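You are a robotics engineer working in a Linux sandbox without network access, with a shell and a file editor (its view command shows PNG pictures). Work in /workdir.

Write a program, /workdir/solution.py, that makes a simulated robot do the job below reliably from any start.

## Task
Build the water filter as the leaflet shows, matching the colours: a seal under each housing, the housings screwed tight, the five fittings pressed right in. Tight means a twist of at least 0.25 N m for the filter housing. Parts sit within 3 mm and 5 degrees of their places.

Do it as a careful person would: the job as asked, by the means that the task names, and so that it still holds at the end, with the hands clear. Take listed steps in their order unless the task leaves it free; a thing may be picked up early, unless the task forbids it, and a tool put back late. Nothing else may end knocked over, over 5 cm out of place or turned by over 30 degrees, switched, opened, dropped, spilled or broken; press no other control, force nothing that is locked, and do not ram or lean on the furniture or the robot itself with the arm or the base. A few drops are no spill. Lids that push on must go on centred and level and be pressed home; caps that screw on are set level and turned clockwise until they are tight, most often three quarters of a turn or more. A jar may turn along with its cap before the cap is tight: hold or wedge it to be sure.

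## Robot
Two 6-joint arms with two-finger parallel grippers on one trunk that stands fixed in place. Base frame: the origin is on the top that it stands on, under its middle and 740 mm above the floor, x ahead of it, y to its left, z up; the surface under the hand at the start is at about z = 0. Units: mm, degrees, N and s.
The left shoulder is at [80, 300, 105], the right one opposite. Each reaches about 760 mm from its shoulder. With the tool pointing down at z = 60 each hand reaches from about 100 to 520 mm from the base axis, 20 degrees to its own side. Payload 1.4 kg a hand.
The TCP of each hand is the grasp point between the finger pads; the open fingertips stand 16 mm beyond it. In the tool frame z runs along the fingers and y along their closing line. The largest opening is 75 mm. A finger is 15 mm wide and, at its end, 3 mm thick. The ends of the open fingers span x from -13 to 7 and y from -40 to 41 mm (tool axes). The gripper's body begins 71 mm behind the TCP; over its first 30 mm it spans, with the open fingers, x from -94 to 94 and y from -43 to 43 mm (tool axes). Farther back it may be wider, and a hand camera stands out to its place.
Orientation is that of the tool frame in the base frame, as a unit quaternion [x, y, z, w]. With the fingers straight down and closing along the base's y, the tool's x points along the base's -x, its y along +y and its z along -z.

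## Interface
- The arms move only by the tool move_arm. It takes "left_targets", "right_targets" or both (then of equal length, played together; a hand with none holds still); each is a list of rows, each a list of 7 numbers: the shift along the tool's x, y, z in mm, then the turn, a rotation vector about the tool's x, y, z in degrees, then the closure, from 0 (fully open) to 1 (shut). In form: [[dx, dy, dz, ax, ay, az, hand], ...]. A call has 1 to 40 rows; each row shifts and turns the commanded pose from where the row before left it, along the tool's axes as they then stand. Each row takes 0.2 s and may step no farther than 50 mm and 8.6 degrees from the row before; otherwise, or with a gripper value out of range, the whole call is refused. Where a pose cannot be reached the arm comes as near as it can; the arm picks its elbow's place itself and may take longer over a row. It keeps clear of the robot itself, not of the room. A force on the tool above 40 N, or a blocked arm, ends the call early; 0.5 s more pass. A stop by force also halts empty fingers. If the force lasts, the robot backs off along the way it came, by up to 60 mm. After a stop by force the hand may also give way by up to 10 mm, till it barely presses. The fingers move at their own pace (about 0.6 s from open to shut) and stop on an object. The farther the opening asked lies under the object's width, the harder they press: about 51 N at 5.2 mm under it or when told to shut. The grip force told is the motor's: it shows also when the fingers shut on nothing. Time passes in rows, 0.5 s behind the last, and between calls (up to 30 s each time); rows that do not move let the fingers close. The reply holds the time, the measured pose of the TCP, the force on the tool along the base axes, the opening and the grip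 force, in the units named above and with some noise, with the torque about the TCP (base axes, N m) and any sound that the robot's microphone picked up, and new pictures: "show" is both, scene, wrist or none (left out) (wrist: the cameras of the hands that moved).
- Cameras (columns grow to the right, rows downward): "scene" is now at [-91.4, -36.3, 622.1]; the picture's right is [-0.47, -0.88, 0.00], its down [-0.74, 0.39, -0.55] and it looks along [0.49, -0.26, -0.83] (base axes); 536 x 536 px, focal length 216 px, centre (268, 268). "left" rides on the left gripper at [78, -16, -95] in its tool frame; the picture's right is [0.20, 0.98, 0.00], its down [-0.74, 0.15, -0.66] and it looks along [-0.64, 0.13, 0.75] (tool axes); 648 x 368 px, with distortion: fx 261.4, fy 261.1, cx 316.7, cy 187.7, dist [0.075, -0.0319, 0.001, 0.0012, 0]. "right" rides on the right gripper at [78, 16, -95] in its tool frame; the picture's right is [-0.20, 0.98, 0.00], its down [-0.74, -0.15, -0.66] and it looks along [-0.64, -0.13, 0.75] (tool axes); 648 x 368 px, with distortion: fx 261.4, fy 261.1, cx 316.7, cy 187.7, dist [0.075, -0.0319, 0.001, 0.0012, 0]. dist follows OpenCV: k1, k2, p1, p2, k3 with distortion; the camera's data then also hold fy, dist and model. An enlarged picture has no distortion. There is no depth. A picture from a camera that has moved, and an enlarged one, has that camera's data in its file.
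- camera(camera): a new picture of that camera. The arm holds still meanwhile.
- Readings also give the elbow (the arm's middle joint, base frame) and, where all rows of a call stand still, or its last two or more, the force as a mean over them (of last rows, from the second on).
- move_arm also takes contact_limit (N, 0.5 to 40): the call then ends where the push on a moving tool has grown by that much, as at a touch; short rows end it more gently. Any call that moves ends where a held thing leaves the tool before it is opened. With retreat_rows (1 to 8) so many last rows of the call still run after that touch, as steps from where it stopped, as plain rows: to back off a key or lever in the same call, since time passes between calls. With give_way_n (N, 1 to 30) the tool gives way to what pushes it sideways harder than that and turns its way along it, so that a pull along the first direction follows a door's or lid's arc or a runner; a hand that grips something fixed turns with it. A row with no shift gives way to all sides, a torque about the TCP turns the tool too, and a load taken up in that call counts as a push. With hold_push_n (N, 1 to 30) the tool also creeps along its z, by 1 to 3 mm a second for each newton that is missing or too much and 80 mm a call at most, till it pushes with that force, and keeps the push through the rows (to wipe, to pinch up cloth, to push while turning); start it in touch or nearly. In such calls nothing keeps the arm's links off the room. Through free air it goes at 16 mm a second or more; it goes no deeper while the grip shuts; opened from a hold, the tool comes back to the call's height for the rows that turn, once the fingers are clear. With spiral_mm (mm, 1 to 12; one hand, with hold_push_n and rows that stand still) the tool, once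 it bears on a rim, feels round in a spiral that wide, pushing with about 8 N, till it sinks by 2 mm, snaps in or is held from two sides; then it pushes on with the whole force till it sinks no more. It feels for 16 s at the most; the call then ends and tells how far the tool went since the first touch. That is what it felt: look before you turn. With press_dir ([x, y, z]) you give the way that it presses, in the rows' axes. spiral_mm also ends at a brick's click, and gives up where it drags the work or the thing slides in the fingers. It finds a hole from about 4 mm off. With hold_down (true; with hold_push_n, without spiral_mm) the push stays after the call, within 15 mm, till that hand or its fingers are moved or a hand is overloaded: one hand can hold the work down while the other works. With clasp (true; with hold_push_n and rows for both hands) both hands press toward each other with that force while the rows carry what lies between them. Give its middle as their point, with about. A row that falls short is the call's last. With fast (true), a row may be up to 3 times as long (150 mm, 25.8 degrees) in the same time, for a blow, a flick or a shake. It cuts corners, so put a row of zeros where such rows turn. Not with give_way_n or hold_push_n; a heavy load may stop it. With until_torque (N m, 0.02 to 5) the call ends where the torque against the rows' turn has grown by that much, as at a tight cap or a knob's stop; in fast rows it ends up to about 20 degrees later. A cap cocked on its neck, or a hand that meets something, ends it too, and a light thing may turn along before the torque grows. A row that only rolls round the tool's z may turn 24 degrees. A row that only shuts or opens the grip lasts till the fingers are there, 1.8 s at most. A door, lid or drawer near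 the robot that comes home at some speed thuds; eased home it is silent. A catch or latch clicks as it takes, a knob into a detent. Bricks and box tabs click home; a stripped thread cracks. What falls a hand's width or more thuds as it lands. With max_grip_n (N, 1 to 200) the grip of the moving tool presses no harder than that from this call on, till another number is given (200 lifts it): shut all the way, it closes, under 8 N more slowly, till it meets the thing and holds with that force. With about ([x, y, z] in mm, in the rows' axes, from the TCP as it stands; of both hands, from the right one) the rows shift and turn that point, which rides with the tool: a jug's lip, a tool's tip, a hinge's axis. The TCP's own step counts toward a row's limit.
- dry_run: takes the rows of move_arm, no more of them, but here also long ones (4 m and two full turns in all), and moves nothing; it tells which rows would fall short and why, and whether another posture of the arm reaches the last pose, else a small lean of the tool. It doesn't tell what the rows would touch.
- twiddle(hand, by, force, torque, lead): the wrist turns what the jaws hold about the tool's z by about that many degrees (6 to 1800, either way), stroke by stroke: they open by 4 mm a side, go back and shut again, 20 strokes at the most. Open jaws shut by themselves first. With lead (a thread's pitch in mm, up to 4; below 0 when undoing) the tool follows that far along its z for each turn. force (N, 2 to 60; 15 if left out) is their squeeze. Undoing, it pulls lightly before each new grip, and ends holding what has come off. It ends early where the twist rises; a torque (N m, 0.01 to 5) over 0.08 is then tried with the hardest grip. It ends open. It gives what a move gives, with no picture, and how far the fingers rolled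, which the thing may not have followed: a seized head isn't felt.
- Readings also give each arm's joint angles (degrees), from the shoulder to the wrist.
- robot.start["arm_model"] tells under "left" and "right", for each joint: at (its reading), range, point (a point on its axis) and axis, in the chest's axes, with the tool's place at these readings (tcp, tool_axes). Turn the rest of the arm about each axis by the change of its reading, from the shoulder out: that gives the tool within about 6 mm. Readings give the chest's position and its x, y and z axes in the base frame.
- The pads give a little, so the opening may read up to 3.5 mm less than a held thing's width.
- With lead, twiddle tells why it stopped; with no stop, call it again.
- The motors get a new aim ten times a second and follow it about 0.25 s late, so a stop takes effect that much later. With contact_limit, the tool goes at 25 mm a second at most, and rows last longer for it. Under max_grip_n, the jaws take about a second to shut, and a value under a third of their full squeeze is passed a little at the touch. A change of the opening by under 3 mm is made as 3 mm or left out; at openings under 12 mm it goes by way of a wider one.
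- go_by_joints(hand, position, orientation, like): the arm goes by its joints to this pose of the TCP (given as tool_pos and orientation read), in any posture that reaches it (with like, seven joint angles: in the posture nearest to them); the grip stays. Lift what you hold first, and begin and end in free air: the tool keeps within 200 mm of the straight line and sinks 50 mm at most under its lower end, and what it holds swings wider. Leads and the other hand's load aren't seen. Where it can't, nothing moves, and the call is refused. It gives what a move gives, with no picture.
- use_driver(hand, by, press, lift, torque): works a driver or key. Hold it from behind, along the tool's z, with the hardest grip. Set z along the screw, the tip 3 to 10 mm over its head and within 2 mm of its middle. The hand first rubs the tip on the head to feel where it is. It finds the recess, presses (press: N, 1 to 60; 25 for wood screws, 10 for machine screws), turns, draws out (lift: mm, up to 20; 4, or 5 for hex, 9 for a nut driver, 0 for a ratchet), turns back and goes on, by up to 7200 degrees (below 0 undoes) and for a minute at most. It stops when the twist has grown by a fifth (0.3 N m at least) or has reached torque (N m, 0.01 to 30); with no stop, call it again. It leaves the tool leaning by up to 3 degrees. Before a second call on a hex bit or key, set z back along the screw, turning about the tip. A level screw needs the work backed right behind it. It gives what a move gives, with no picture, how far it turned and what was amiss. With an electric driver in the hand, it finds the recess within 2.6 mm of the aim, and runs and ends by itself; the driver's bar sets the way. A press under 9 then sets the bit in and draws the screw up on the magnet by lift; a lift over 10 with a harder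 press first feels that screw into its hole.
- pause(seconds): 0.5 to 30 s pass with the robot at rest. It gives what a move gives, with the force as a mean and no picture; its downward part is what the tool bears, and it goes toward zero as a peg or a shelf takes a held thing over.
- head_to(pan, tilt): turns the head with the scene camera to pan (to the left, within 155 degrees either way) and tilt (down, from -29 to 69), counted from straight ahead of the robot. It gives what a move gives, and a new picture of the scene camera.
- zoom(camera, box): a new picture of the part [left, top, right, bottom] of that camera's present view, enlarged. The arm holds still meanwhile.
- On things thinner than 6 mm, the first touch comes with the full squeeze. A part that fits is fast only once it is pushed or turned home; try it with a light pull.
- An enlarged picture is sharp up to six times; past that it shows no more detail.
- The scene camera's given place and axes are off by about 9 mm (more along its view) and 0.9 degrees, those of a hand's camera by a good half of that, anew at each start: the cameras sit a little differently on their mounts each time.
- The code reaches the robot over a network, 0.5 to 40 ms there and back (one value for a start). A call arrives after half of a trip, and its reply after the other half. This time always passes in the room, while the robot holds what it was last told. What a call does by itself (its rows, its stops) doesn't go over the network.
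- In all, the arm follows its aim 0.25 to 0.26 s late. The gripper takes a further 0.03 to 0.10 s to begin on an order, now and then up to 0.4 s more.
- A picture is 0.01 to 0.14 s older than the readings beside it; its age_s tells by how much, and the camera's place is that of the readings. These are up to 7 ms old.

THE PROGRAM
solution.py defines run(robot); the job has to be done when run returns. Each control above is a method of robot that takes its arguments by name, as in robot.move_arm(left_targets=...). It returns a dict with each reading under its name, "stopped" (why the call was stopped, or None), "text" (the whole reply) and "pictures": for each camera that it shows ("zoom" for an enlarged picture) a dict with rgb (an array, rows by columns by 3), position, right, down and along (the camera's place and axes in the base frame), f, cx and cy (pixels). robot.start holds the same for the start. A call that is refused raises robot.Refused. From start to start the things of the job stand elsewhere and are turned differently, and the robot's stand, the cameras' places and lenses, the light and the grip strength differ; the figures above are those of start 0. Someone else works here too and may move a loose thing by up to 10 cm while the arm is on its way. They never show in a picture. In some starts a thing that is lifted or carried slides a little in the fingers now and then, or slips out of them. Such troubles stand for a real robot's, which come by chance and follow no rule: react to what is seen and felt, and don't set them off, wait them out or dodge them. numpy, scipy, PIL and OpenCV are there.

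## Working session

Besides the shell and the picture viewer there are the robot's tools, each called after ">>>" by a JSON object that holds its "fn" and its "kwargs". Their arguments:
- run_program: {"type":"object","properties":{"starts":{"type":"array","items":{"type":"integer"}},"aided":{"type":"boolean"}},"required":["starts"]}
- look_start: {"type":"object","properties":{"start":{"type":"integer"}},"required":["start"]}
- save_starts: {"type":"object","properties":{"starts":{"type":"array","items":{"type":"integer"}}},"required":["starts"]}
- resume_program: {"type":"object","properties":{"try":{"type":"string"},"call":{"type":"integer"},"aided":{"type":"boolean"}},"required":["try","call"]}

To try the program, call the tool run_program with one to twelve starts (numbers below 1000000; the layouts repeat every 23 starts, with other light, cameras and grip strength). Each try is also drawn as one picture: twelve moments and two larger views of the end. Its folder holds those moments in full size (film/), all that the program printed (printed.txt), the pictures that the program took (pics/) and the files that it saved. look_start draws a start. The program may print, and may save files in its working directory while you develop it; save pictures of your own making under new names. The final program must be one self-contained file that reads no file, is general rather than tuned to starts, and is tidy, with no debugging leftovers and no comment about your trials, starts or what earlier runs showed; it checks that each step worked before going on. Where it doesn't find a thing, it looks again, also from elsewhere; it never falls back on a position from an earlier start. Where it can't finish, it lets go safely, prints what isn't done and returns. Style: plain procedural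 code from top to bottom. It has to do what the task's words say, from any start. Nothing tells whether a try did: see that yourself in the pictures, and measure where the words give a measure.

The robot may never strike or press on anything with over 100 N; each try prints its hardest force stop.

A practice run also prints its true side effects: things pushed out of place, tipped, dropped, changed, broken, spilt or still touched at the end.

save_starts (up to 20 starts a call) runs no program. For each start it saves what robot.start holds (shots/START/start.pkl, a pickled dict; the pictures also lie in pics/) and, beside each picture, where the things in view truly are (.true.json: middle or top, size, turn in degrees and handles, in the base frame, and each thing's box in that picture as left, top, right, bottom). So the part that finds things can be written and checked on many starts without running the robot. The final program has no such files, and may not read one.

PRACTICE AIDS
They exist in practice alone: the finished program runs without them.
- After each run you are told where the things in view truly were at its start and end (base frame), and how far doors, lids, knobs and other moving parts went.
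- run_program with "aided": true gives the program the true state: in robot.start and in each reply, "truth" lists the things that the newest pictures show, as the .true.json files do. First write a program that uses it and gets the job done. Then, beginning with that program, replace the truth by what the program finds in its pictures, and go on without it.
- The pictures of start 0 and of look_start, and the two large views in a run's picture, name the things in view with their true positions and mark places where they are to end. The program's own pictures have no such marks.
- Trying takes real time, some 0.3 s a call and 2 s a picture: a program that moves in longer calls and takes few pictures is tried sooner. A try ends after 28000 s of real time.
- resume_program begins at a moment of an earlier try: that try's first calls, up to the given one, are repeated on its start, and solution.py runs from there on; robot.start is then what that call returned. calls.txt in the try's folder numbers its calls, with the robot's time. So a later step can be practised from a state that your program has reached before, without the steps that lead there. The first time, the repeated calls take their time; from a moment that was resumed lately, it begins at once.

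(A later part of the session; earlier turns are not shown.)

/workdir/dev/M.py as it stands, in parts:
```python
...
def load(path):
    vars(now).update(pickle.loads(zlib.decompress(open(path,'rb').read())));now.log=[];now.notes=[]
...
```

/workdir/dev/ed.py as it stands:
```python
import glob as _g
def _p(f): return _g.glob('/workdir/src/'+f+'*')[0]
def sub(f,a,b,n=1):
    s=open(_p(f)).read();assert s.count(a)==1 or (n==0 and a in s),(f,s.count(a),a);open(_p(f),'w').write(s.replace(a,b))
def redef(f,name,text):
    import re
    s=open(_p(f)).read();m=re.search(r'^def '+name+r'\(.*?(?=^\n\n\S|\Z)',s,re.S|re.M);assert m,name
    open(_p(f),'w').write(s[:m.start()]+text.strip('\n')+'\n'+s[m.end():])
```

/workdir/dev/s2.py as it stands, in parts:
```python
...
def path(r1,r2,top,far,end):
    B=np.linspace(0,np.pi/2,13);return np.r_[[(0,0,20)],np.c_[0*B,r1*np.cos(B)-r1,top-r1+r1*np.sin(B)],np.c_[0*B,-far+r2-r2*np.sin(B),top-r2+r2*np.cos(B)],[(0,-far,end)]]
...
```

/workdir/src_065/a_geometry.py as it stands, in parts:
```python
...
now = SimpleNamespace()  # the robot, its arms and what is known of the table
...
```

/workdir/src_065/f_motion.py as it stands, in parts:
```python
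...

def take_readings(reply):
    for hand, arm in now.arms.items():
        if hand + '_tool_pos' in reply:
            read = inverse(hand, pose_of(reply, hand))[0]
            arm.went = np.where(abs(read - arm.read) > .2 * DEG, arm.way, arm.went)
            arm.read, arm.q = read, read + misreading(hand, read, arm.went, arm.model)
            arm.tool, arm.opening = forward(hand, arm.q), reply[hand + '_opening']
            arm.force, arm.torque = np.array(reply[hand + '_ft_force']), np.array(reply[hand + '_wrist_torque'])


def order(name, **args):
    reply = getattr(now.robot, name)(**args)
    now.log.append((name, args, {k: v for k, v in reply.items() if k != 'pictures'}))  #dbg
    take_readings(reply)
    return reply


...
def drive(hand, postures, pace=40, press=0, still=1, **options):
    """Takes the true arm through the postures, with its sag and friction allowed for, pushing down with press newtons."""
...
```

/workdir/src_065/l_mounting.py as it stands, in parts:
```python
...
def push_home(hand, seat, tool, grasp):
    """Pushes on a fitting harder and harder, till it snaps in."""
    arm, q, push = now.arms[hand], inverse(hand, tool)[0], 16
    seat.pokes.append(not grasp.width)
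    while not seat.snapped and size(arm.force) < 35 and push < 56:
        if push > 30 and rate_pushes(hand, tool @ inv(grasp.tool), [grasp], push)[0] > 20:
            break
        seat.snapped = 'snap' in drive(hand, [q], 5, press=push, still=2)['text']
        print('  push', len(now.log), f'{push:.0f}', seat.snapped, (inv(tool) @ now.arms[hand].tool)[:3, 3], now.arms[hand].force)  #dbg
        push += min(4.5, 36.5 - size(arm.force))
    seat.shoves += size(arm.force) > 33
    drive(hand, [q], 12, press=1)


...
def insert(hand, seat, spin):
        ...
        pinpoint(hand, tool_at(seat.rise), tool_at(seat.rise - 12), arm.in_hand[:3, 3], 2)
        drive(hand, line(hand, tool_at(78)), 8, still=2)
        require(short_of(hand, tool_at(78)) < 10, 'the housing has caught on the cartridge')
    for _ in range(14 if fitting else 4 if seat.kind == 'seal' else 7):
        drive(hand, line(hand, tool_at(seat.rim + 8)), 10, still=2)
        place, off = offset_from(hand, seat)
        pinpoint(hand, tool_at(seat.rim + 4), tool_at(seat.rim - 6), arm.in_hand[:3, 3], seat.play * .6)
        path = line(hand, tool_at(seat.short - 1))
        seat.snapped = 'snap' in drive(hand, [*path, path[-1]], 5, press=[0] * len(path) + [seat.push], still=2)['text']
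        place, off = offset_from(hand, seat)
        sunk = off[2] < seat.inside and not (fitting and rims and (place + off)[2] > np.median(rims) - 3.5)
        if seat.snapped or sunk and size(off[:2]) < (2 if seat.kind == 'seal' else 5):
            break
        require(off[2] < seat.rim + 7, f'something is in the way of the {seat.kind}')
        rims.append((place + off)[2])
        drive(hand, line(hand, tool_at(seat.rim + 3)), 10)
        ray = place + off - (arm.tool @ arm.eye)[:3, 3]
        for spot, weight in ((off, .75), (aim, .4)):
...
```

>>> {"fn": "run_program", "kwargs": {"starts": [97,98,99,100,101,102,103,104,105,106,107,108]}}

```text
start 97: the program ran to its end; ended at 1825 s after 853 calls; force stops 0; side effects: none; picture: runs/065_start97/film.png
truly, at the start (base frame, mm): filter base middle [302.0, -221.0, 27.0], turned -89.0 degrees; seal ring middle [423.0, -127.0, 19.0], turned 90.0 degrees; sediment cartridge middle [432.0, -39.0, 48.0], turned 92.0 degrees; seal ring middle [424.0, -214.0, 19.0], turned 90.0 degrees; carbon cartridge middle [500.0, -153.0, 48.0], turned 125.0 degrees; seal ring middle [425.0, -301.0, 19.0], turned 90.0 degrees; resin cartridge middle [280.0, 93.0, 48.0], turned 108.0 degrees; filter housing middle [145.0, 2.0, 28.0], turned -35.0 degrees; filter housing middle [277.0, 0.0, 53.0], turned 99.0 degrees; filter housing middle [412.0, 86.0, 28.0], turned -4.0 degrees; inlet elbow middle [362.0, -510.0, 8.0], turned -51.0 degrees; pressure gauge middle [485.0, -396.0, 19.0], turned 123.0 degrees; drain bung middle [134.0, -187.0, 11.0], turned -53.0 degrees; tap knob middle [506.0, -222.0, 15.0], turned -31.0 degrees; swan spout middle [124.0, -494.0, 75.0], turned -83.0 degrees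; spark plug middle [398.0, 242.0, 38.0], turned 90.0 degrees
truly, at the end (base frame, mm): filter base middle [302.0, -222.0, 27.0], turned -89.0 degrees; seal ring middle [331.0, -134.0, 32.0], turned -96.0 degrees; sediment cartridge middle [330.0, -134.0, 78.0], turned 27.0 degrees; seal ring middle [334.0, -309.0, 32.0], turned 122.0 degrees; carbon cartridge middle [332.0, -221.0, 78.0], turned -111.0 degrees; seal ring middle [332.0, -221.0, 33.0], turned 149.0 degrees; resin cartridge middle [333.0, -308.0, 78.0], turned -16.0 degrees; filter housing middle [332.0, -221.0, 88.0], turned -119.0 degrees; filter housing middle [330.0, -134.0, 88.0], turned 90.0 degrees; filter housing middle [334.0, -308.0, 88.0], turned -126.0 degrees; inlet elbow middle [246.0, -115.0, 54.0], turned -90.0 degrees; pressure gauge middle [255.0, -169.0, 52.0], turned -180.0 degrees; drain bung middle [256.0, -223.0, 49.0], turned 153.0 degrees; tap knob middle [257.0, -276.0, 52.0], turned 152.0 degrees; swan spout middle [231.0, -331.0, 101.0], turned -88.0 degrees

start 98: the program ran to its end; ended at 2363 s after 1082 calls; force stops 2, the hardest at 41 N; side effects: none; picture: runs/065_start98/film.png
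truly, at the start (base frame, mm): filter base middle [300.0, -82.0, 27.0], turned -92.0 degrees; seal ring middle [432.0, -42.0, 19.0], turned 88.0 degrees; sediment cartridge middle [176.0, -150.0, 48.0], turned 89.0 degrees; seal ring middle [430.0, -129.0, 19.0], turned 88.0 degrees; carbon cartridge middle [137.0, 150.0, 48.0], turned 60.0 degrees; seal ring middle [428.0, -216.0, 19.0], turned 88.0 degrees; resin cartridge middle [163.0, -215.0, 48.0], turned 52.0 degrees; filter housing middle [157.0, 34.0, 53.0], turned 96.0 degrees; filter housing middle [299.0, 161.0, 28.0], turned 63.0 degrees; filter housing middle [479.0, 109.0, 28.0], turned -146.0 degrees; inlet elbow middle [512.0, -207.0, 8.0], turned 10.0 degrees; drain bung middle [584.0, -369.0, 11.0], turned -78.0 degrees; tap knob middle [487.0, -332.0, 15.0], turned 71.0 degrees; swan spout middle [213.0, -375.0, 75.0], turned -83.0 degrees; pilot nozzle middle [398.0, 300.0, 38.0], turned 90.0 degrees; flame probe middle [398.0, 258.0, 38.0], turned 90.0 degrees
truly, at the end (base frame, mm): filter base middle [301.0, -82.0, 27.0], turned -91.0 degrees; sediment cartridge middle [333.0, 5.0, 78.0], turned 99.0 degrees; seal ring middle [332.0, 5.0, 32.0], turned -65.0 degrees; carbon cartridge middle [330.0, -83.0, 78.0], turned -26.0 degrees; seal ring middle [331.0, -82.0, 32.0], turned 78.0 degrees; resin cartridge middle [328.0, -170.0, 78.0], turned -21.0 degrees; filter housing middle [333.0, 5.0, 88.0], turned 74.0 degrees; filter housing middle [328.0, -169.0, 88.0], turned -68.0 degrees; filter housing middle [331.0, -82.0, 88.0], turned 145.0 degrees; inlet elbow middle [250.0, 28.0, 54.0], turned -92.0 degrees; pressure gauge middle [256.0, -26.0, 52.0], turned -80.0 degrees; drain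 bung middle [255.0, -80.0, 49.0], turned 168.0 degrees; tap knob middle [253.0, -134.0, 52.0], turned 149.0 degrees; swan spout middle [224.0, -188.0, 101.0], turned -90.0 degrees
Setback: the right arm was stopped in row 4 (right hand): the force on the tool passed its limit at 40 N (the readings are from after the stop)
Setback: the left arm was stopped in row 5 (left hand): the arm was blocked (hand on something outside)
Setback: the bung is not pressed home
Setback: the bung is not pressed home
Setback: the bung is not pressed home
Setback: the left arm was stopped in row 4 (left hand): the arm was blocked
Setback: the right arm was stopped in row 4 (right hand): the force on the tool passed its limit at 41 N (the readings are from after the stop)
Setback: the bung is not pressed home
Setback: the left arm was stopped in row 4 (left hand): the arm was blocked (hand on something outside)
Setback: the bung is not pressed home
Setback: the bung is not pressed home
Setback: the bung is not pressed home

start 99: the program ran to its end; ended at 1891 s after 879 calls; force stops 0; side effects: none; picture: runs/065_start99/film.png
truly, at the start (base frame, mm): filter base middle [290.0, -123.0, 27.0], turned -89.0 degrees; seal ring middle [468.0, 9.0, 19.0], turned 90.0 degrees; sediment cartridge middle [151.0, -32.0, 48.0], turned -78.0 degrees; seal ring middle [468.0, -78.0, 19.0], turned 90.0 degrees; carbon cartridge middle [89.0, -5.0, 48.0], turned 149.0 degrees; seal ring middle [469.0, -165.0, 19.0], turned 90.0 degrees; resin cartridge middle [330.0, 87.0, 48.0], turned 114.0 degrees; filter housing middle [154.0, 157.0, 28.0], turned 16.0 degrees; filter housing middle [292.0, 187.0, 28.0], turned 175.0 degrees; filter housing middle [425.0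, 132.0, 28.0], turned -90.0 degrees; inlet elbow middle [486.0, -290.0, 8.0], turned -68.0 degrees; pressure gauge middle [532.0, -360.0, 19.0], turned -109.0 degrees; drain bung middle [126.0, -217.0, 11.0], turned 13.0 degrees; tap knob middle [311.0, -418.0, 15.0], turned -7.0 degrees; swan spout middle [232.0, -358.0, 75.0], turned -92.0 degrees; pilot nozzle middle [398.0, 300.0, 38.0], turned 90.0 degrees
truly, at the end (base frame, mm): filter base middle [290.0, -123.0, 27.0], turned -89.0 degrees; seal ring middle [321.0, -209.0, 32.0], turned 110.0 degrees; sediment cartridge middle [318.0, -36.0, 78.0], turned -30.0 degrees; seal ring middle [317.0, -36.0, 32.0], turned 158.0 degrees; carbon cartridge middle [319.0, -123.0, 78.0], turned 89.0 degrees; seal ring middle [319.0, -122.0, 32.0], turned -101.0 degrees; resin cartridge middle [321.0, -209.0, 78.0], turned 84.0 degrees; filter housing middle [320.0, -122.0, 88.0], turned 150.0 degrees; filter housing middle [322.0, -209.0, 88.0], turned -127.0 degrees; filter housing middle [318.0, -35.0, 88.0], turned 166.0 degrees; inlet elbow middle [234.0, -16.0, 54.0], turned -90.0 degrees; pressure gauge middle [243.0, -70.0, 52.0], turned -63.0 degrees; drain bung middle [244.0, -124.0, 49.0], turned 159.0 degrees; tap knob middle [245.0, -178.0, 52.0], turned 135.0 degrees; swan spout middle [219.0, -232.0, 102.0], turned -88.0 degrees
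Setback: the right arm was stopped in row 11 (right hand): the held thing left the tool
Setback: the seal has slipped out

start 100: the program ran to its end; ended at 2295 s after 1083 calls; force stops 0; side effects: none; picture: runs/065_start100/film.png
truly, at the start (base frame, mm): filter base middle [218.0, -122.0, 27.0], turned 100.0 degrees; seal ring middle [416.0, -32.0, 19.0], turned 87.0 degrees; sediment cartridge middle [286.0, 68.0, 48.0], turned -26.0 degrees; seal ring middle [411.0, -118.0, 19.0], turned 87.0 degrees; carbon cartridge middle [376.0, 60.0, 48.0], turned 9.0 degrees; seal ring middle [406.0, -205.0, 19.0], turned 87.0 degrees; resin cartridge middle [464.0, 203.0, 48.0], turned 88.0 degrees; filter housing middle [197.0, 192.0, 28.0], turned 10.0 degrees; filter housing middle [313.0, 169.0, 28.0], turned -119.0 degrees; filter housing middle [450.0, 110.0, 53.0], turned 93.0 degrees; inlet elbow middle [510.0, -409.0, 8.0], turned -46.0 degrees; pressure gauge middle [358.0, -422.0, 19.0], turned 69.0 degrees; drain bung middle [341.0, -170.0, 11.0], turned 72.0 degrees; tap knob middle [425.0, -421.0, 15.0], turned 11.0 degrees; swan spout middle [258.0, -360.0, 75.0], turned -90.0 degrees; pilot nozzle middle [398.0, 300.0, 38.0], turned 90.0 degrees
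truly, at the end (base frame, mm): filter base middle [219.0, -123.0, 27.0], turned 100.0 degrees; seal ring middle [190.0, -128.0, 32.0], turned -66.0 degrees; sediment cartridge middle [205.0, -214.0, 78.0], turned -49.0 degrees; seal ring middle [206.0, -213.0, 32.0], turned -3.0 degrees; carbon cartridge middle [189.0, -128.0, 78.0], turned -10.0 degrees; seal ring middle [173.0, -43.0, 33.0], turned 177.0 degrees; resin cartridge middle [173.0, -42.0, 78.0], turned -19.0 degrees; filter housing middle [205.0, -213.0, 88.0], turned -132.0 degrees; filter housing middle [189.0, -128.0, 88.0], turned 9.0 degrees; filter housing middle [174.0, -42.0, 88.0], turned 4.0 degrees; inlet elbow middle [291.0, -219.0, 54.0], turned 99.0 degrees; pressure gauge middle [274.0, -167.0, 52.0], turned -31.0 degrees; drain bung middle [264.0, -114.0, 49.0], turned 97.0 degrees; tap knob middle [254.0, -61.0, 52.0], turned 176.0 degrees; swan spout middle [271.0, -1.0, 101.0], turned 102.0 degrees
Setback: the right arm was stopped in row 7 (right hand): the held thing left the tool
Setback: the seal has slipped out
Setback: the right arm could not reach a place
Setback: a place is out of reach
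Setback: the elbow has to be brought in anew
Setback: the elbow does not go in
Setback: the spout has not turned

start 101: the program ran to its end; ended at 1853 s after 848 calls; force stops 0; side effects: none; picture: runs/065_start101/film.png
truly, at the start (base frame, mm): filter base middle [293.0, -165.0, 27.0], turned -90.0 degrees; seal ring middle [426.0, -78.0, 19.0], turned 90.0 degrees; sediment cartridge middle [502.0, 168.0, 48.0], turned 16.0 degrees; seal ring middle [426.0, -165.0, 19.0], turned 90.0 degrees; carbon cartridge middle [478.0, 18.0, 48.0], turned -82.0 degrees; seal ring middle [426.0, -252.0, 19.0], turned 90.0 degrees; resin cartridge middle [135.0, -63.0, 48.0], turned 61.0 degrees; filter housing middle [246.0, 99.0, 28.0], turned 23.0 degrees; filter housing middle [412.0, 10.0, 28.0], turned 90.0 degrees; filter housing middle [428.0, 109.0, 53.0], turned 100.0 degrees; inlet elbow middle [207.0, -339.0, 8.0], turned -61.0 degrees; pressure gauge middle [493.0, -314.0, 19.0], turned -64.0 degrees; drain bung middle [514.0, -150.0, 11.0], turned -80.0 degrees; tap knob middle [505.0, -236.0, 15.0], turned 68.0 degrees; swan spout middle [276.0, -427.0, 75.0], turned -99.0 degrees; spark plug middle [398.0, 292.0, 38.0], turned 90.0 degrees
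truly, at the end (base frame, mm): filter base middle [293.0, -165.0, 27.0], turned -90.0 degrees; seal ring middle [324.0, -251.0, 32.0], turned 113.0 degrees; sediment cartridge middle [323.0, -77.0, 78.0], turned -11.0 degrees; seal ring middle [323.0, -77.0, 32.0], turned 31.0 degrees; carbon cartridge middle [323.0, -165.0, 78.0], turned -150.0 degrees; seal ring middle [322.0, -165.0, 32.0], turned -162.0 degrees; resin cartridge middle [323.0, -252.0, 78.0], turned 61.0 degrees; filter housing middle [323.0, -164.0, 88.0], turned -41.0 degrees; filter housing middle [323.0, -251.0, 88.0], turned -145.0 degrees; filter housing middle [323.0, -77.0, 88.0], turned 92.0 degrees; inlet elbow middle [239.0, -57.0, 54.0], turned -90.0 degrees; pressure gauge middle [247.0, -111.0, 52.0], turned -23.0 degrees; drain bung middle [247.0, -165.0, 50.0], turned 91.0 degrees; tap knob middle [247.0, -219.0, 52.0], turned 105.0 degrees; swan spout middle [219.0, -273.0, 101.0], turned -89.0 degrees
Setback: the right arm could not reach a place

start 102: the program ran to its end; ended at 2387 s after 996 calls; force stops 0; side effects: none; picture: runs/065_start102/film.png
truly, at the start (base frame, mm): filter base middle [307.0, -318.0, 27.0], turned -91.0 degrees; seal ring middle [447.0, -247.0, 19.0], turned 88.0 degrees; sediment cartridge middle [127.0, -211.0, 48.0], turned -133.0 degrees; seal ring middle [444.0, -334.0, 19.0], turned 88.0 degrees; carbon cartridge middle [190.0, -273.0, 48.0], turned 178.0 degrees; seal ring middle [441.0, -420.0, 19.0], turned 88.0 degrees; resin cartridge middle [316.0, -138.0, 48.0], turned -44.0 degrees; filter housing middle [124.0, -78.0, 28.0], turned -121.0 degrees; filter housing middle [295.0, -21.0, 28.0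], turned -12.0 degrees; filter housing middle [474.0, -24.0, 28.0], turned -7.0 degrees; inlet elbow middle [362.0, -621.0, 8.0], turned 164.0 degrees; pressure gauge middle [536.0, -610.0, 19.0], turned -98.0 degrees; drain bung middle [156.0, -506.0, 11.0], turned -8.0 degrees; tap knob middle [192.0, -452.0, 15.0], turned -51.0 degrees; swan spout middle [258.0, -560.0, 75.0], turned -90.0 degrees; jet manifold middle [430.0, 300.0, 13.0], turned -90.0 degrees
truly, at the end (base frame, mm): filter base middle [307.0, -318.0, 27.0], turned -91.0 degrees; seal ring middle [338.0, -231.0, 32.0], turned 84.0 degrees; sediment cartridge middle [339.0, -231.0, 78.0], turned -38.0 degrees; seal ring middle [337.0, -405.0, 32.0], turned 155.0 degrees; carbon cartridge middle [337.0, -318.0, 78.0], turned -173.0 degrees; seal ring middle [337.0, -319.0, 32.0], turned 51.0 degrees; resin cartridge middle [335.0, -405.0, 78.0], turned -87.0 degrees; filter housing middle [336.0, -405.0, 88.0], turned -126.0 degrees; filter housing middle [337.0, -318.0, 88.0], turned -175.0 degrees; filter housing middle [339.0, -231.0, 88.0], turned 138.0 degrees; inlet elbow middle [256.0, -209.0, 54.0], turned -91.0 degrees; pressure gauge middle [262.0, -263.0, 52.0], turned -138.0 degrees; drain bung middle [261.0, -317.0, 50.0], turned -134.0 degrees; tap knob middle [260.0, -371.0, 52.0], turned 134.0 degrees; swan spout middle [232.0, -424.0, 102.0], turned -90.0 degrees
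Setback: the gauge did not come along
Setback: the fingers missed the elbow
Setback: the right arm was stopped in row 4 (right hand): the held thing left the tool
Setback: the elbow has slipped out
Setback: the fingers missed the elbow

start 103: the program ran to its end; ended at 1752 s after 811 calls; force stops 0; side effects: none; picture: runs/065_start103/film.png
truly, at the start (base frame, mm): filter base middle [273.0, -119.0, 27.0], turned 86.0 degrees; seal ring middle [421.0, -11.0, 19.0], turned 90.0 degrees; sediment cartridge middle [141.0, -137.0, 48.0], turned -39.0 degrees; seal ring middle [421.0, -98.0, 19.0], turned 90.0 degrees; carbon cartridge middle [461.0, 101.0, 48.0], turned 177.0 degrees; seal ring middle [421.0, -185.0, 19.0], turned 90.0 degrees; resin cartridge middle [501.0, -54.0, 48.0], turned 35.0 degrees; filter housing middle [109.0, 77.0, 28.0], turned 64.0 degrees; filter housing middle [257.0, 160.0, 53.0], turned 115.0 degrees; filter housing middle [365.0, 129.0, 28.0], turned 110.0 degrees; inlet elbow middle [392.0, -412.0, 8.0], turned 39.0 degrees; pressure gauge middle [500.0, -272.0, 19.0], turned -32.0 degrees; drain bung middle [498.0, -179.0, 11.0], turned 47.0 degrees; tap knob middle [559.0, -389.0, 15.0], turned 50.0 degrees; swan spout middle [258.0, -360.0, 75.0], turned -90.0 degrees; pilot nozzle middle [398.0, 300.0, 38.0], turned 90.0 degrees
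truly, at the end (base frame, mm): filter base middle [273.0, -119.0, 27.0], turned 86.0 degrees; sediment cartridge middle [236.0, -202.0, 78.0], turned -149.0 degrees; carbon cartridge middle [242.0, -117.0, 78.0], turned 163.0 degrees; seal ring middle [242.0, -116.0, 32.0], turned 103.0 degrees; resin cartridge middle [249.0, -30.0, 78.0], turned -68.0 degrees; filter housing middle [243.0, -116.0, 88.0], turned 157.0 degrees; filter housing middle [249.0, -30.0, 88.0], turned 89.0 degrees; filter housing middle [236.0, -203.0, 88.0], turned -120.0 degrees; inlet elbow middle [318.0, -230.0, 54.0], turned 86.0 degrees; pressure gauge middle [314.0, -176.0, 52.0], turned 63.0 degrees; drain bung middle [319.0, -122.0, 49.0], turned -53.0 degrees; tap knob middle [323.0, -69.0, 52.0], turned -18.0 degrees; swan spout middle [354.0, -15.0, 102.0], turned 87.0 degrees

start 104: the program ran to its end; ended at 2183 s after 997 calls; force stops 0; side effects: none; picture: runs/065_start104/film.png
truly, at the start (base frame, mm): filter base middle [298.0, -150.0, 27.0], turned -93.0 degrees; seal ring middle [426.0, -78.0, 19.0], turned 90.0 degrees; sediment cartridge middle [506.0, 73.0, 48.0], turned 111.0 degrees; seal ring middle [426.0, -165.0, 19.0], turned 90.0 degrees; carbon cartridge middle [265.0, 59.0, 48.0], turned 130.0 degrees; seal ring middle [426.0, -252.0, 19.0], turned 90.0 degrees; resin cartridge middle [112.0, -155.0, 48.0], turned 12.0 degrees; filter housing middle [126.0, -33.0, 28.0], turned 165.0 degrees; filter housing middle [430.0, 46.0, 28.0], turned 95.0 degrees; filter housing middle [544.0, 155.0, 28.0], turned -162.0 degrees; inlet elbow middle [426.0, -429.0, 8.0], turned 69.0 degrees; pressure gauge middle [495.0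, -274.0, 19.0], turned -99.0 degrees; drain bung middle [190.0, -197.0, 11.0], turned 71.0 degrees; tap knob middle [503.0, -179.0, 15.0], turned -128.0 degrees; spark plug middle [398.0, 292.0, 38.0], turned 90.0 degrees; pilot nozzle middle [398.0, 250.0, 38.0], turned 90.0 degrees
truly, at the end (base frame, mm): filter base middle [296.0, -152.0, 27.0], turned -94.0 degrees; sediment cartridge middle [332.0, -67.0, 78.0], turned 54.0 degrees; carbon cartridge middle [326.0, -154.0, 78.0], turned -130.0 degrees; seal ring middle [332.0, -68.0, 33.0], turned -153.0 degrees; resin cartridge middle [321.0, -241.0, 78.0], turned -16.0 degrees; filter housing middle [320.0, -241.0, 88.0], turned -130.0 degrees; filter housing middle [326.0, -154.0, 88.0], turned 24.0 degrees; filter housing middle [332.0, -67.0, 88.0], turned 41.0 degrees; inlet elbow middle [250.0, -41.0, 54.0], turned -94.0 degrees; pressure gauge middle [254.0, -95.0, 52.0], turned -71.0 degrees; drain bung middle [250.0, -149.0, 49.0], turned 137.0 degrees; tap knob middle [246.0, -203.0, 52.0], turned -166.0 degrees; swan spout middle [215.0, -255.0, 101.0], turned -93.0 degrees
Setback: the housing has caught on the cartridge
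Setback: the housing has to be brought in anew
Setback: the elbow did not come along

start 105: the program ran to its end; ended at 1917 s after 890 calls; force stops 0; side effects: none; picture: runs/065_start105/film.png
truly, at the start (base frame, mm): filter base middle [215.0, -94.0, 27.0], turned 178.0 degrees; seal ring middle [436.0, -13.0, 19.0], turned 91.0 degrees; sediment cartridge middle [398.0, 71.0, 48.0], turned -138.0 degrees; seal ring middle [438.0, -100.0, 19.0], turned 91.0 degrees; carbon cartridge middle [494.0, 102.0, 48.0], turned -139.0 degrees; seal ring middle [440.0, -187.0, 19.0], turned 91.0 degrees; resin cartridge middle [324.0, 68.0, 48.0], turned 56.0 degrees; filter housing middle [119.0, 154.0, 28.0], turned -145.0 degrees; filter housing middle [239.0, 65.0, 53.0], turned 121.0 degrees; filter housing middle [501.0, 190.0, 28.0], turned 22.0 degrees; inlet elbow middle [322.0, -409.0, 8.0], turned 10.0 degrees; pressure gauge middle [173.0, -274.0, 19.0], turned -111.0 degrees; drain bung middle [390.0, -404.0, 11.0], turned 36.0 degrees; tap knob middle [463.0, -425.0, 15.0], turned -38.0 degrees; swan spout middle [286.0, -355.0, 75.0], turned -84.0 degrees; pilot nozzle middle [398.0, 300.0, 38.0], turned 90.0 degrees
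truly, at the end (base frame, mm): filter base middle [215.0, -94.0, 27.0], turned 178.0 degrees; seal ring middle [127.0, -121.0, 32.0], turned -180.0 degrees; sediment cartridge middle [301.0, -127.0, 78.0], turned -148.0 degrees; carbon cartridge middle [214.0, -123.0, 78.0], turned -170.0 degrees; resin cartridge middle [127.0, -121.0, 78.0], turned -104.0 degrees; filter housing middle [214.0, -124.0, 88.0], turned -49.0 degrees; filter housing middle [301.0, -126.0, 88.0], turned 123.0 degrees; filter housing middle [127.0, -121.0, 88.0], turned 149.0 degrees; inlet elbow middle [325.0, -44.0, 54.0], turned 178.0 degrees; pressure gauge middle [270.0, -49.0, 52.0], turned -6.0 degrees; drain bung middle [216.0, -48.0, 49.0], turned 20.0 degrees; tap knob middle [162.0, -45.0, 53.0], turned 49.0 degrees; swan spout middle [110.0, -16.0, 101.0], turned 179.0 degrees

start 106: the program ran to its end; ended at 2155 s after 999 calls; force stops 0; side effects: none; picture: runs/065_start106/film.png
truly, at the start (base frame, mm): filter base middle [303.0, -120.0, 27.0], turned -88.0 degrees; seal ring middle [449.0, -57.0, 19.0], turned 92.0 degrees; sediment cartridge middle [511.0, 216.0, 48.0], turned -23.0 degrees; seal ring middle [452.0, -144.0, 19.0], turned 92.0 degrees; carbon cartridge middle [398.0, 120.0, 48.0], turned 88.0 degrees; seal ring middle [454.0, -231.0, 19.0], turned 92.0 degrees; resin cartridge middle [101.0, 124.0, 48.0], turned -78.0 degrees; filter housing middle [262.0, 88.0, 28.0], turned -35.0 degrees; filter housing middle [285.0, 179.0, 28.0], turned 174.0 degrees; filter housing middle [492.0, 95.0, 28.0], turned 89.0 degrees; inlet elbow middle [167.0, -295.0, 8.0], turned 179.0 degrees; pressure gauge middle [147.0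, -42.0, 19.0], turned 142.0 degrees; drain bung middle [149.0, -208.0, 11.0], turned 130.0 degrees; tap knob middle [238.0, -311.0, 15.0], turned -7.0 degrees; swan spout middle [270.0, -362.0, 75.0], turned -96.0 degrees; pilot nozzle middle [398.0, 300.0, 38.0], turned 90.0 degrees
truly, at the end (base frame, mm): filter base middle [303.0, -120.0, 27.0], turned -88.0 degrees; sediment cartridge middle [330.0, -32.0, 78.0], turned -107.0 degrees; seal ring middle [330.0, -33.0, 32.0], turned 160.0 degrees; carbon cartridge middle [333.0, -119.0, 78.0], turned 84.0 degrees; seal ring middle [333.0, -120.0, 32.0], turned 72.0 degrees; resin cartridge middle [336.0, -205.0, 78.0], turned 121.0 degrees; filter housing middle [333.0, -119.0, 88.0], turned -20.0 degrees; filter housing middle [337.0, -206.0, 88.0], turned -130.0 degrees; filter housing middle [330.0, -32.0, 88.0], turned 69.0 degrees; inlet elbow middle [245.0, -14.0, 54.0], turned -89.0 degrees; pressure gauge middle [255.0, -68.0, 52.0], turned 29.0 degrees; drain bung middle [257.0, -122.0, 49.0], turned -169.0 degrees; tap knob middle [259.0, -176.0, 52.0], turned 153.0 degrees; swan spout middle [233.0, -231.0, 101.0], turned -87.0 degrees
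Setback: the right arm was stopped in row 6 (right hand): the held thing left the tool
Setback: the seal has slipped out
Setback: the right arm was stopped in row 6 (right hand): the held thing left the tool
Setback: the seal has slipped out
Setback: the right arm was stopped in row 6 (right hand): the held thing left the tool
Setback: the seal has slipped out
Setback: the right arm was stopped in row 5 (right hand): the held thing left the tool
Setback: the seal has slipped out
Setback: the elbow did not come along

start 107: the program ran to its end; ended at 1873 s after 873 calls; force stops 0; side effects: none; picture: runs/065_start107/film.png
truly, at the start (base frame, mm): filter base middle [293.0, -115.0, 27.0], turned -90.0 degrees; seal ring middle [428.0, -34.0, 19.0], turned 87.0 degrees; sediment cartridge middle [165.0, 54.0, 48.0], turned -97.0 degrees; seal ring middle [423.0, -120.0, 19.0], turned 87.0 degrees; carbon cartridge middle [105.0, -11.0, 48.0], turned -17.0 degrees; seal ring middle [417.0, -207.0, 19.0], turned 87.0 degrees; resin cartridge middle [122.0, -114.0, 48.0], turned -163.0 degrees; filter housing middle [261.0, 174.0, 28.0], turned 69.0 degrees; filter housing middle [373.0, 93.0, 28.0], turned -178.0 degrees; filter housing middle [489.0, 183.0, 28.0], turned -109.0 degrees; inlet elbow middle [176.0, -297.0, 8.0], turned -154.0 degrees; pressure gauge middle [441.0, -373.0, 27.0], turned 10.0 degrees; drain bung middle [185.0, -122.0, 11.0], turned -10.0 degrees; tap knob middle [502.0, -257.0, 15.0], turned -71.0 degrees; swan spout middle [231.0, -377.0, 75.0], turned -89.0 degrees; pilot nozzle middle [398.0, 300.0, 38.0], turned 90.0 degrees
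truly, at the end (base frame, mm): filter base middle [292.0, -116.0, 27.0], turned -90.0 degrees; seal ring middle [322.0, -117.0, 32.0], turned 88.0 degrees; sediment cartridge middle [323.0, -29.0, 78.0], turned 94.0 degrees; seal ring middle [322.0, -204.0, 32.0], turned -168.0 degrees; carbon cartridge middle [322.0, -116.0, 78.0], turned -42.0 degrees; seal ring middle [322.0, -30.0, 32.0], turned -175.0 degrees; resin cartridge middle [321.0, -202.0, 78.0], turned -173.0 degrees; filter housing middle [322.0, -203.0, 88.0], turned -149.0 degrees; filter housing middle [323.0, -29.0, 88.0], turned 52.0 degrees; filter housing middle [322.0, -116.0, 88.0], turned -160.0 degrees; inlet elbow middle [240.0, -7.0, 54.0], turned -91.0 degrees; pressure gauge middle [247.0, -61.0, 52.0], turned 135.0 degrees; drain bung middle [246.0, -115.0, 49.0], turned 151.0 degrees; tap knob middle [246.0, -169.0, 52.0], turned -135.0 degrees; swan spout middle [217.0, -224.0, 102.0], turned -89.0 degrees
Setback: the right arm was stopped in row 11 (right hand): the held thing left the tool

start 108: the program ran to its end; ended at 2019 s after 901 calls; force stops 0; side effects: none; picture: runs/065_start108/film.png
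truly, at the start (base frame, mm): filter base middle [299.0, -102.0, 27.0], turned -87.0 degrees; seal ring middle [426.0, -28.0, 19.0], turned 90.0 degrees; sediment cartridge middle [123.0, -70.0, 48.0], turned -106.0 degrees; seal ring middle [426.0, -115.0, 19.0], turned 90.0 degrees; carbon cartridge middle [493.0, -95.0, 48.0], turned -173.0 degrees; seal ring middle [426.0, -202.0, 19.0], turned 90.0 degrees; resin cartridge middle [440.0, 57.0, 48.0], turned -17.0 degrees; filter housing middle [170.0, 162.0, 28.0], turned 116.0 degrees; filter housing middle [303.0, 148.0, 28.0], turned -84.0 degrees; filter housing middle [494.0, 216.0, 28.0], turned 32.0 degrees; inlet elbow middle [497.0, -256.0, 8.0], turned -2.0 degrees; pressure gauge middle [401.0, -399.0, 19.0], turned -29.0 degrees; drain bung middle [294.0, -419.0, 11.0], turned -19.0 degrees; tap knob middle [466.0, -409.0, 15.0], turned -39.0 degrees; swan spout middle [268.0, -336.0, 75.0], turned -95.0 degrees; pilot nozzle middle [398.0, 300.0, 38.0], turned 90.0 degrees
truly, at the end (base frame, mm): filter base middle [299.0, -101.0, 27.0], turned -87.0 degrees; sediment cartridge middle [324.0, -12.0, 78.0], turned -121.0 degrees; seal ring middle [329.0, -99.0, 32.0], turned -152.0 degrees; carbon cartridge middle [329.0, -99.0, 78.0], turned -166.0 degrees; seal ring middle [325.0, -12.0, 32.0], turned 42.0 degrees; resin cartridge middle [333.0, -186.0, 78.0], turned -17.0 degrees; filter housing middle [324.0, -13.0, 88.0], turned -150.0 degrees; filter housing middle [329.0, -99.0, 88.0], turned -136.0 degrees; filter housing middle [333.0, -186.0, 88.0], turned -137.0 degrees; inlet elbow middle [240.0, 4.0, 54.0], turned -88.0 degrees; pressure gauge middle [250.0, -49.0, 52.0],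 turned 90.0 degrees; drain bung middle [253.0, -103.0, 50.0], turned 129.0 degrees; tap knob middle [256.0, -157.0, 52.0], turned 92.0 degrees; swan spout middle [231.0, -213.0, 101.0], turned -88.0 degrees
```

```bash
cd /workdir; ls runs/065_start98 | head; head -c 600 runs/065_start98/calls.txt; echo; grep -n -i "snap\|stop\|block" runs/065_start98/calls.txt | cut -c1-220 | head -30
```

```text
calls.txt
film
film.png
pics
printed.txt
solution.py
1 0.8 s go_by_joints
2 5.9 s move_arm
3 6.6 s go_by_joints
4 11.9 s move_arm
5 12.9 s head_to
6 13.0 s camera
7 13.1 s zoom
8 13.1 s zoom
9 13.2 s zoom
10 13.2 s zoom
11 13.3 s zoom
12 13.3 s zoom
13 13.4 s zoom
14 13.4 s zoom
15 36.9 s move_arm
16 36.9 s camera
17 45.3 s move_arm
18 45.4 s camera
19 48.9 s move_arm
20 49.0 s camera
21 57.6 s move_arm
22 57.7 s camera
23 64.3 s move_arm
24 64.3 s camera
25 68.1 s move_arm
26 68.1 s camera
27 70.5 s move_arm
28 70.5 s camera
29 73.8 s move_arm
30 73.9 s camera
31 80.3 s move_arm
32 80.4 s camera
33 86.3 s move_arm
34 86.4 s camera
35 89.1 s mov
```

View /workdir/runs/065_start98/film.png

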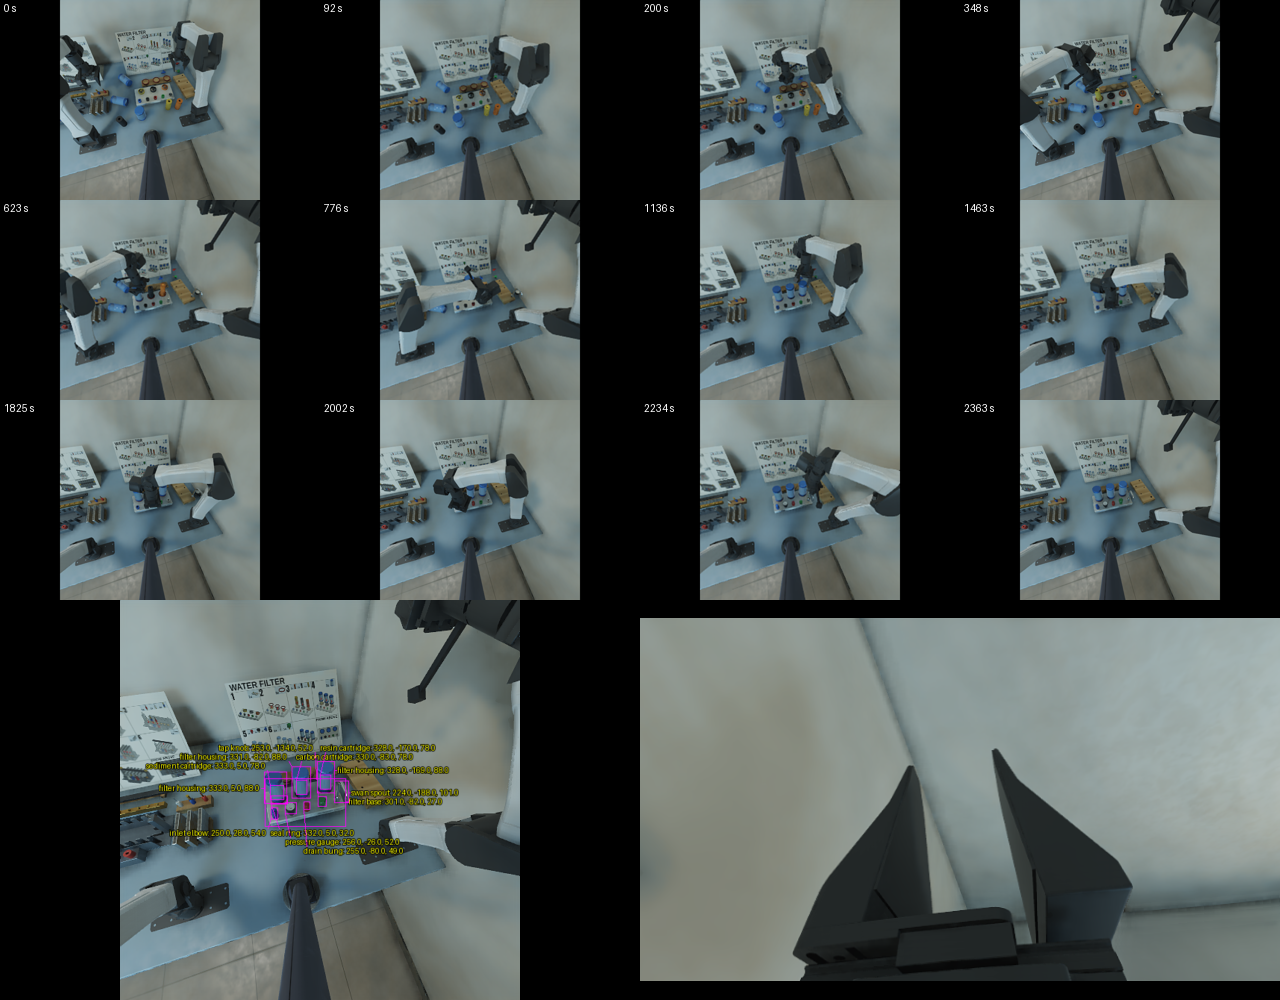

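```bash
cd /workdir && ls runs/065_start98/pics | grep -v json | tail -150 | tr '\n' ' '; awk '{printf "%s:%s ", $1, substr($4,1,2)} ' runs/065_start98/calls.txt | tr ' ' '\n' | sed -n 600,900p | tr '\n' ' '
```

```text
1088_scene.png 108_right.png 1092_right.png 1098_right.png 1100_right.png 1104_right.png 1105_scene.png 1109_right.png 1115_right.png 1117_right.png 1119_right.png 1125_right.png 112_right.png 1131_right.png 1132_left.png 1135_left.png 1136_left.png 1138_left.png 115_right.png 116_scene.png 118_right.png 125_right.png 127_right.png 129_right.png 132_right.png 136_right.png 137_scene.png 139_right.png 148_right.png 150_right.png 152_right.png 157_right.png 160_right.png 161_scene.png 165_left.png 171_left.png 173_left.png 175_left.png 180_left.png 184_left.png 185_scene.png 189_right.png 195_right.png 197_right.png 199_right.png 204_right.png 208_right.png 209_scene.png 213_right.png 218_right.png 221_right.png 223_right.png 227_right.png 231_right.png 232_scene.png 236_left.png 242_left.png 244_left.png 249_left.png 254_left.png 258_left.png 263_left.png 362_left.png 363_scene.png 366_left.png 371_left.png 373_left.png 377_left.png 378_scene.png 382_left.png 388_left.png 390_left.png 395_left.png 396_scene.png 400_left.png 405_left.png 408_left.png 414_left.png 419_left.png 423_left.png 431_right.png 520_right.png 521_scene.png 526_left.png 531_left.png 533_left.png 537_left.png 538_scene.png 543_right.png 549_right.png 551_right.png 556_right.png 559_right.png 564_right.png 569_right.png 656_right.png 658_right.png 659_scene.png 662_right.png 664_right.png 665_scene.png 668_right.png 673_right.png 677_right.png 681_right.png 682_scene.png 686_right.png 692_right.png 695_right.png 697_right.png 703_right.png 707_right.png 712_right.png 731_left.png 749_right.png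 755_right.png 760_left.png 772_left.png 777_right.png 791_right.png 798_left.png 816_right.png 836_left.png 847_left.png 851_left.png 871_right.png 885_right.png 889_right.png 903_right.png 909_left.png 921_left.png 928_right.png 942_right.png 943_scene.png 947_right.png 948_scene.png 950_right.png 955_right.png 957_right.png 961_right.png 962_scene.png 965_right.png 970_right.png 972_right.png 974_right.png 980_right.png 987_right.png 988_scene.png 992_right.png 999_right.png 600:mo 601:mo 602:mo 603:mo 604:mo 605:mo 606:mo 607:ca 608:mo 609:ca 610:ca 611:mo 612:mo 613:ca 614:mo 615:ca 616:ca 617:mo 618:mo 619:ca 620:mo 621:mo 622:mo 623:mo 624:ca 625:mo 626:go 627:mo 628:ca 629:mo 630:mo 631:mo 632:ca 633:ca 634:mo 635:mo 636:mo 637:ca 638:mo 639:mo 640:mo 641:mo 642:mo 643:ca 644:mo 645:mo 646:ca 647:mo 648:ca 649:mo 650:mo 651:mo 652:mo 653:mo 654:ca 655:mo 656:mo 657:mo 658:ca 659:mo 660:mo 661:mo 662:mo 663:ca 664:mo 665:mo 666:mo 667:mo 668:mo 669:mo 670:mo 671:mo 672:mo 673:mo 674:mo 675:go 676:mo 677:go 678:mo 679:mo 680:mo 681:ca 682:mo 683:mo 684:mo 685:mo 686:mo 687:mo 688:mo 689:mo 690:mo 691:mo 692:mo 693:go 694:mo 695:go 696:mo 697:mo 698:mo 699:ca 700:mo 701:mo 702:mo 703:mo 704:ca 705:mo 706:mo 707:mo 708:mo 709:ca 710:mo 711:mo 712:mo 713:mo 714:mo 715:mo 716:mo 717:mo 718:mo 719:mo 720:mo 721:ca 722:mo 723:mo 724:mo 725:mo 726:ca 727:mo 728:mo 729:mo 730:mo 731:mo 732:mo 733:mo 734:mo 735:mo 736:mo 737:mo 738:mo 739:ca 740:mo 741:mo 742:go 743:mo 744:mo 745:mo 746:ca 747:mo 748:mo 749:mo 750:mo 751:mo 752:mo 753:mo 754:mo 755:mo 756:mo 757:mo 758:go 759:mo 760:go 761:mo 762:mo 763:mo 764:ca 765:mo 766:mo 767:mo 768:mo 769:mo 770:mo 771:mo 772:mo 773:mo 774:mo 775:mo 776:mo 777:go 778:mo 779:go 780:mo 781:mo 782:mo 783:ca 784:mo 785:mo 786:mo 787:mo 788:mo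 789:mo 790:mo 791:mo 792:mo 793:mo 794:ca 795:mo 796:mo 797:mo 798:ca 799:mo 800:mo 801:mo 802:mo 803:mo 804:mo 805:mo 806:mo 807:mo 808:mo 809:mo 810:go 811:mo 812:go 813:mo 814:go 815:mo 816:mo 817:mo 818:ca 819:mo 820:mo 821:mo 822:mo 823:mo 824:mo 825:mo 826:mo 827:mo 828:mo 829:mo 830:mo 831:ca 832:mo 833:mo 834:mo 835:ca 836:mo 837:mo 838:mo 839:mo 840:mo 841:mo 842:mo 843:mo 844:mo 845:mo 846:mo 847:mo 848:mo 849:ca 850:mo 851:mo 852:mo 853:mo 854:mo 855:ca 856:mo 857:mo 858:mo 859:mo 860:mo 861:mo 862:mo 863:mo 864:mo 865:mo 866:mo 867:ca 868:mo 869:mo 870:mo 871:mo 872:mo 873:ca 874:mo 875:mo 876:mo 877:mo 878:mo 879:mo 880:mo 881:mo 882:mo 883:mo 884:mo 885:mo 886:mo 887:ca 888:ca 889:mo 890:mo 891:mo 892:ca 893:ca 894:mo 895:ca 896:mo 897:mo 898:mo 899:mo 900:ca 
```

```bash
cd /workdir && cat > dev/snaph.py <<'E'
import glob,pickle,re,numpy as np,collections
H=collections.defaultdict(list);none=[];stops=[]
for d in sorted(glob.glob('/workdir/runs/0[45][3459]_*')):
    try: log,notes=pickle.load(open(d+'/log.pkl','rb'));L=open(d+'/trace.txt').read().split('\n')
    except Exception: continue
    snaps=[i+1 for i,x in enumerate(log) if x and 'snap' in x[2]['text']]
    stops+=[(d[-11:],i+1,x[2]['stopped'][:60]) for i,x in enumerate(log) if x and x[2].get('stopped') and 'left the tool' not in x[2]['stopped'] and 'force' in x[2]['stopped']]
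    kind=None;seatn=0;run=[]
    for l in L+['end']:
        m=re.match(r'SEAT (\d+) (\w+)',l)
        if m: kind=m[2];seatn=int(m[1])
        if l.startswith('  measured'):
            t=l.replace('[',' ').replace(']',' ').split();n=int(t[1]);ok=float(t[2])>.45 and float(t[4])>.35
            run.append((n,ok,float(t[7]),t[-1]=='True'))
        elif run and not l.startswith(('  drift','  travel','  BASE','  review','  held')):
            if kind in('bung','gauge','elbow','knob','spout'):
                sn=any(seatn<s<=run[0][0] for s in snaps);good=[r for r in run if r[1]]
                if not good: none.append((d[-11:],kind,run[0][0],sn))
                else: H[kind,sn].append(good[-1][2])
            run=[]
        if re.match(r'== \d+ done knob',l): kind=None
for k in sorted(H): v=np.sort(H[k]);print(k,len(v),v[:4],np.median(v),v[-6:])
print(none);print(stops)
E
python dev/snaph.py
```

```text
('bung', False) 59 [-0.5  0.1  1.1  1.2] 4.7 [ 8.8  8.9  8.9 10.  11.2 12.5]
('bung', True) 59 [-2.2 -2.1 -1.9 -1.7] 0.0 [1.1 1.1 1.3 1.3 1.4 1.5]
('elbow', False) 48 [4.4 4.5 4.5 4.8] 5.7 [7.  7.1 7.1 7.3 7.8 8.9]
('elbow', True) 199 [-2.7 -2.6 -2.3 -1.7] 0.4 [2.2 2.3 2.3 2.3 2.6 3. ]
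('gauge', False) 5 [5.1 5.2 5.7 5.7] 5.7 [5.1 5.2 5.7 5.7 5.8]
('gauge', True) 61 [-0.6 -0.4 -0.3 -0.3] 0.3 [0.7 0.7 0.7 0.8 0.8 1.6]
('knob', False) 17 [4.2 4.3 4.6 4.6] 5.5 [ 6.5  7.1  8.1  8.4  8.4 10. ]
('knob', True) 54 [-0.9 -0.7 -0.6 -0.1] 2.1500000000000004 [3.5 3.6 3.7 3.8 4.5 5.6]
('spout', False) 6 [-1.3  2.5  4.3  4.4] 4.35 [-1.3  2.5  4.3  4.4  4.8  5.3]
('spout', True) 264 [-4.7 -3.1 -2.9 -2.9] -0.8 [2.1 2.2 2.3 2.5 3.2 5.5]
[('043_start23', 'gauge', 759, False), ('043_start23', 'knob', 990, True), ('045_start35', 'knob', 894, True), ('045_start40', 'spout', 975, False), ('045_start40', 'spout', 990, False), ('049_start33', 'knob', 595, True), ('053_start60', 'bung', 727, False), ('053_start60', 'bung', 778, False), ('053_start60', 'bung', 796, False), ('054_start74', 'knob', 885, False), ('054_start74', 'knob', 900, False), ('054_start76', 'elbow', 684, False), ('054_start76', 'elbow', 699, False)]
[('043_start25', 1103, 'stopped in row 4 (right hand): the force on the tool passed '), ('045_start40', 217, 'stopped in row 12 (right hand): the force on the tool passed'), ('053_start59', 452, 'stopped in row 1 (right hand): the force on the tool passed '), ('053_start60', 761, 'stopped in row 2 (right hand): the force on the tool passed ')]
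```

```bash
cd /workdir && cat > /tmp/e.py <<'E'
exec(open('/workdir/dev/ed.py').read())
sub('f',"""def order(name, **args):
    reply = getattr(now.robot, name)(**args)
""","""def order(name, **args):
    \"\"\"Calls the robot and takes its readings; a snap that is heard belongs to the seat that is being worked on.\"\"\"
    reply = getattr(now.robot, name)(**args)
""")
sub('f',"""    take_readings(reply)
    return reply


def wake""","""    take_readings(reply)
    if now.seats and 'snap' in reply['text']:
        now.seats[0].snapped = True
    return reply


def wake""")
sub('l',"        seat.snapped = 'snap' in drive(hand, [q], 5, press=push, still=2)['text']\n","        drive(hand, [q], 5, press=push, still=2)\n")
sub('l',"        seat.snapped = 'snap' in drive(hand, [*path, path[-1]], 5, press=[0] * len(path) + [seat.push], still=2)['text']\n","        drive(hand, [*path, path[-1]], 5, press=[0] * len(path) + [seat.push], still=2)\n")
E
python /tmp/e.py; grep -n "drive(.*)\[\|send(.*)\[\|= drive\|= send\|return send\|return reply" src/*.py | cut -c1-170
python - <<'E'
import glob,pickle,re,collections
C=collections.Counter()
for d in sorted(glob.glob('/workdir/runs/05[349]_*')):
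    log,notes=pickle.load(open(d+'/log.pkl','rb'))
    for x in log:
        if x:
            for l in x[2]['text'].split('\n'):
                if 'snap' in l or 'heard' in l: C[x[0],l[:90]]+=1
            if 'text' not in x[2]: print(x[0])
print(C)
E
```

```text
src/f_motion.py:44:    return reply
src/f_motion.py:92:    return reply
src/f_motion.py:117:    return send(hand, rows, **options)
src/l_mounting.py:111:        drive(hand, line(hand, tool_at(off[2] + 1))[-1:], 12)
src/l_mounting.py:171:        drive(hand, line(hand, raised(arm.tool, max(5, seat.rise + seat.pose[2, 3] - (arm.tool @ arm.in_hand)[2, 3]))), 10)
src/l_mounting.py:222:    drive(hand, inverse(hand, correction @ forward(hand, path[::-1]))[0], 9, still=2)
Counter({('move_arm', 'heard: snap'): 174, ('move_arm', 'heard: thud'): 1})
```

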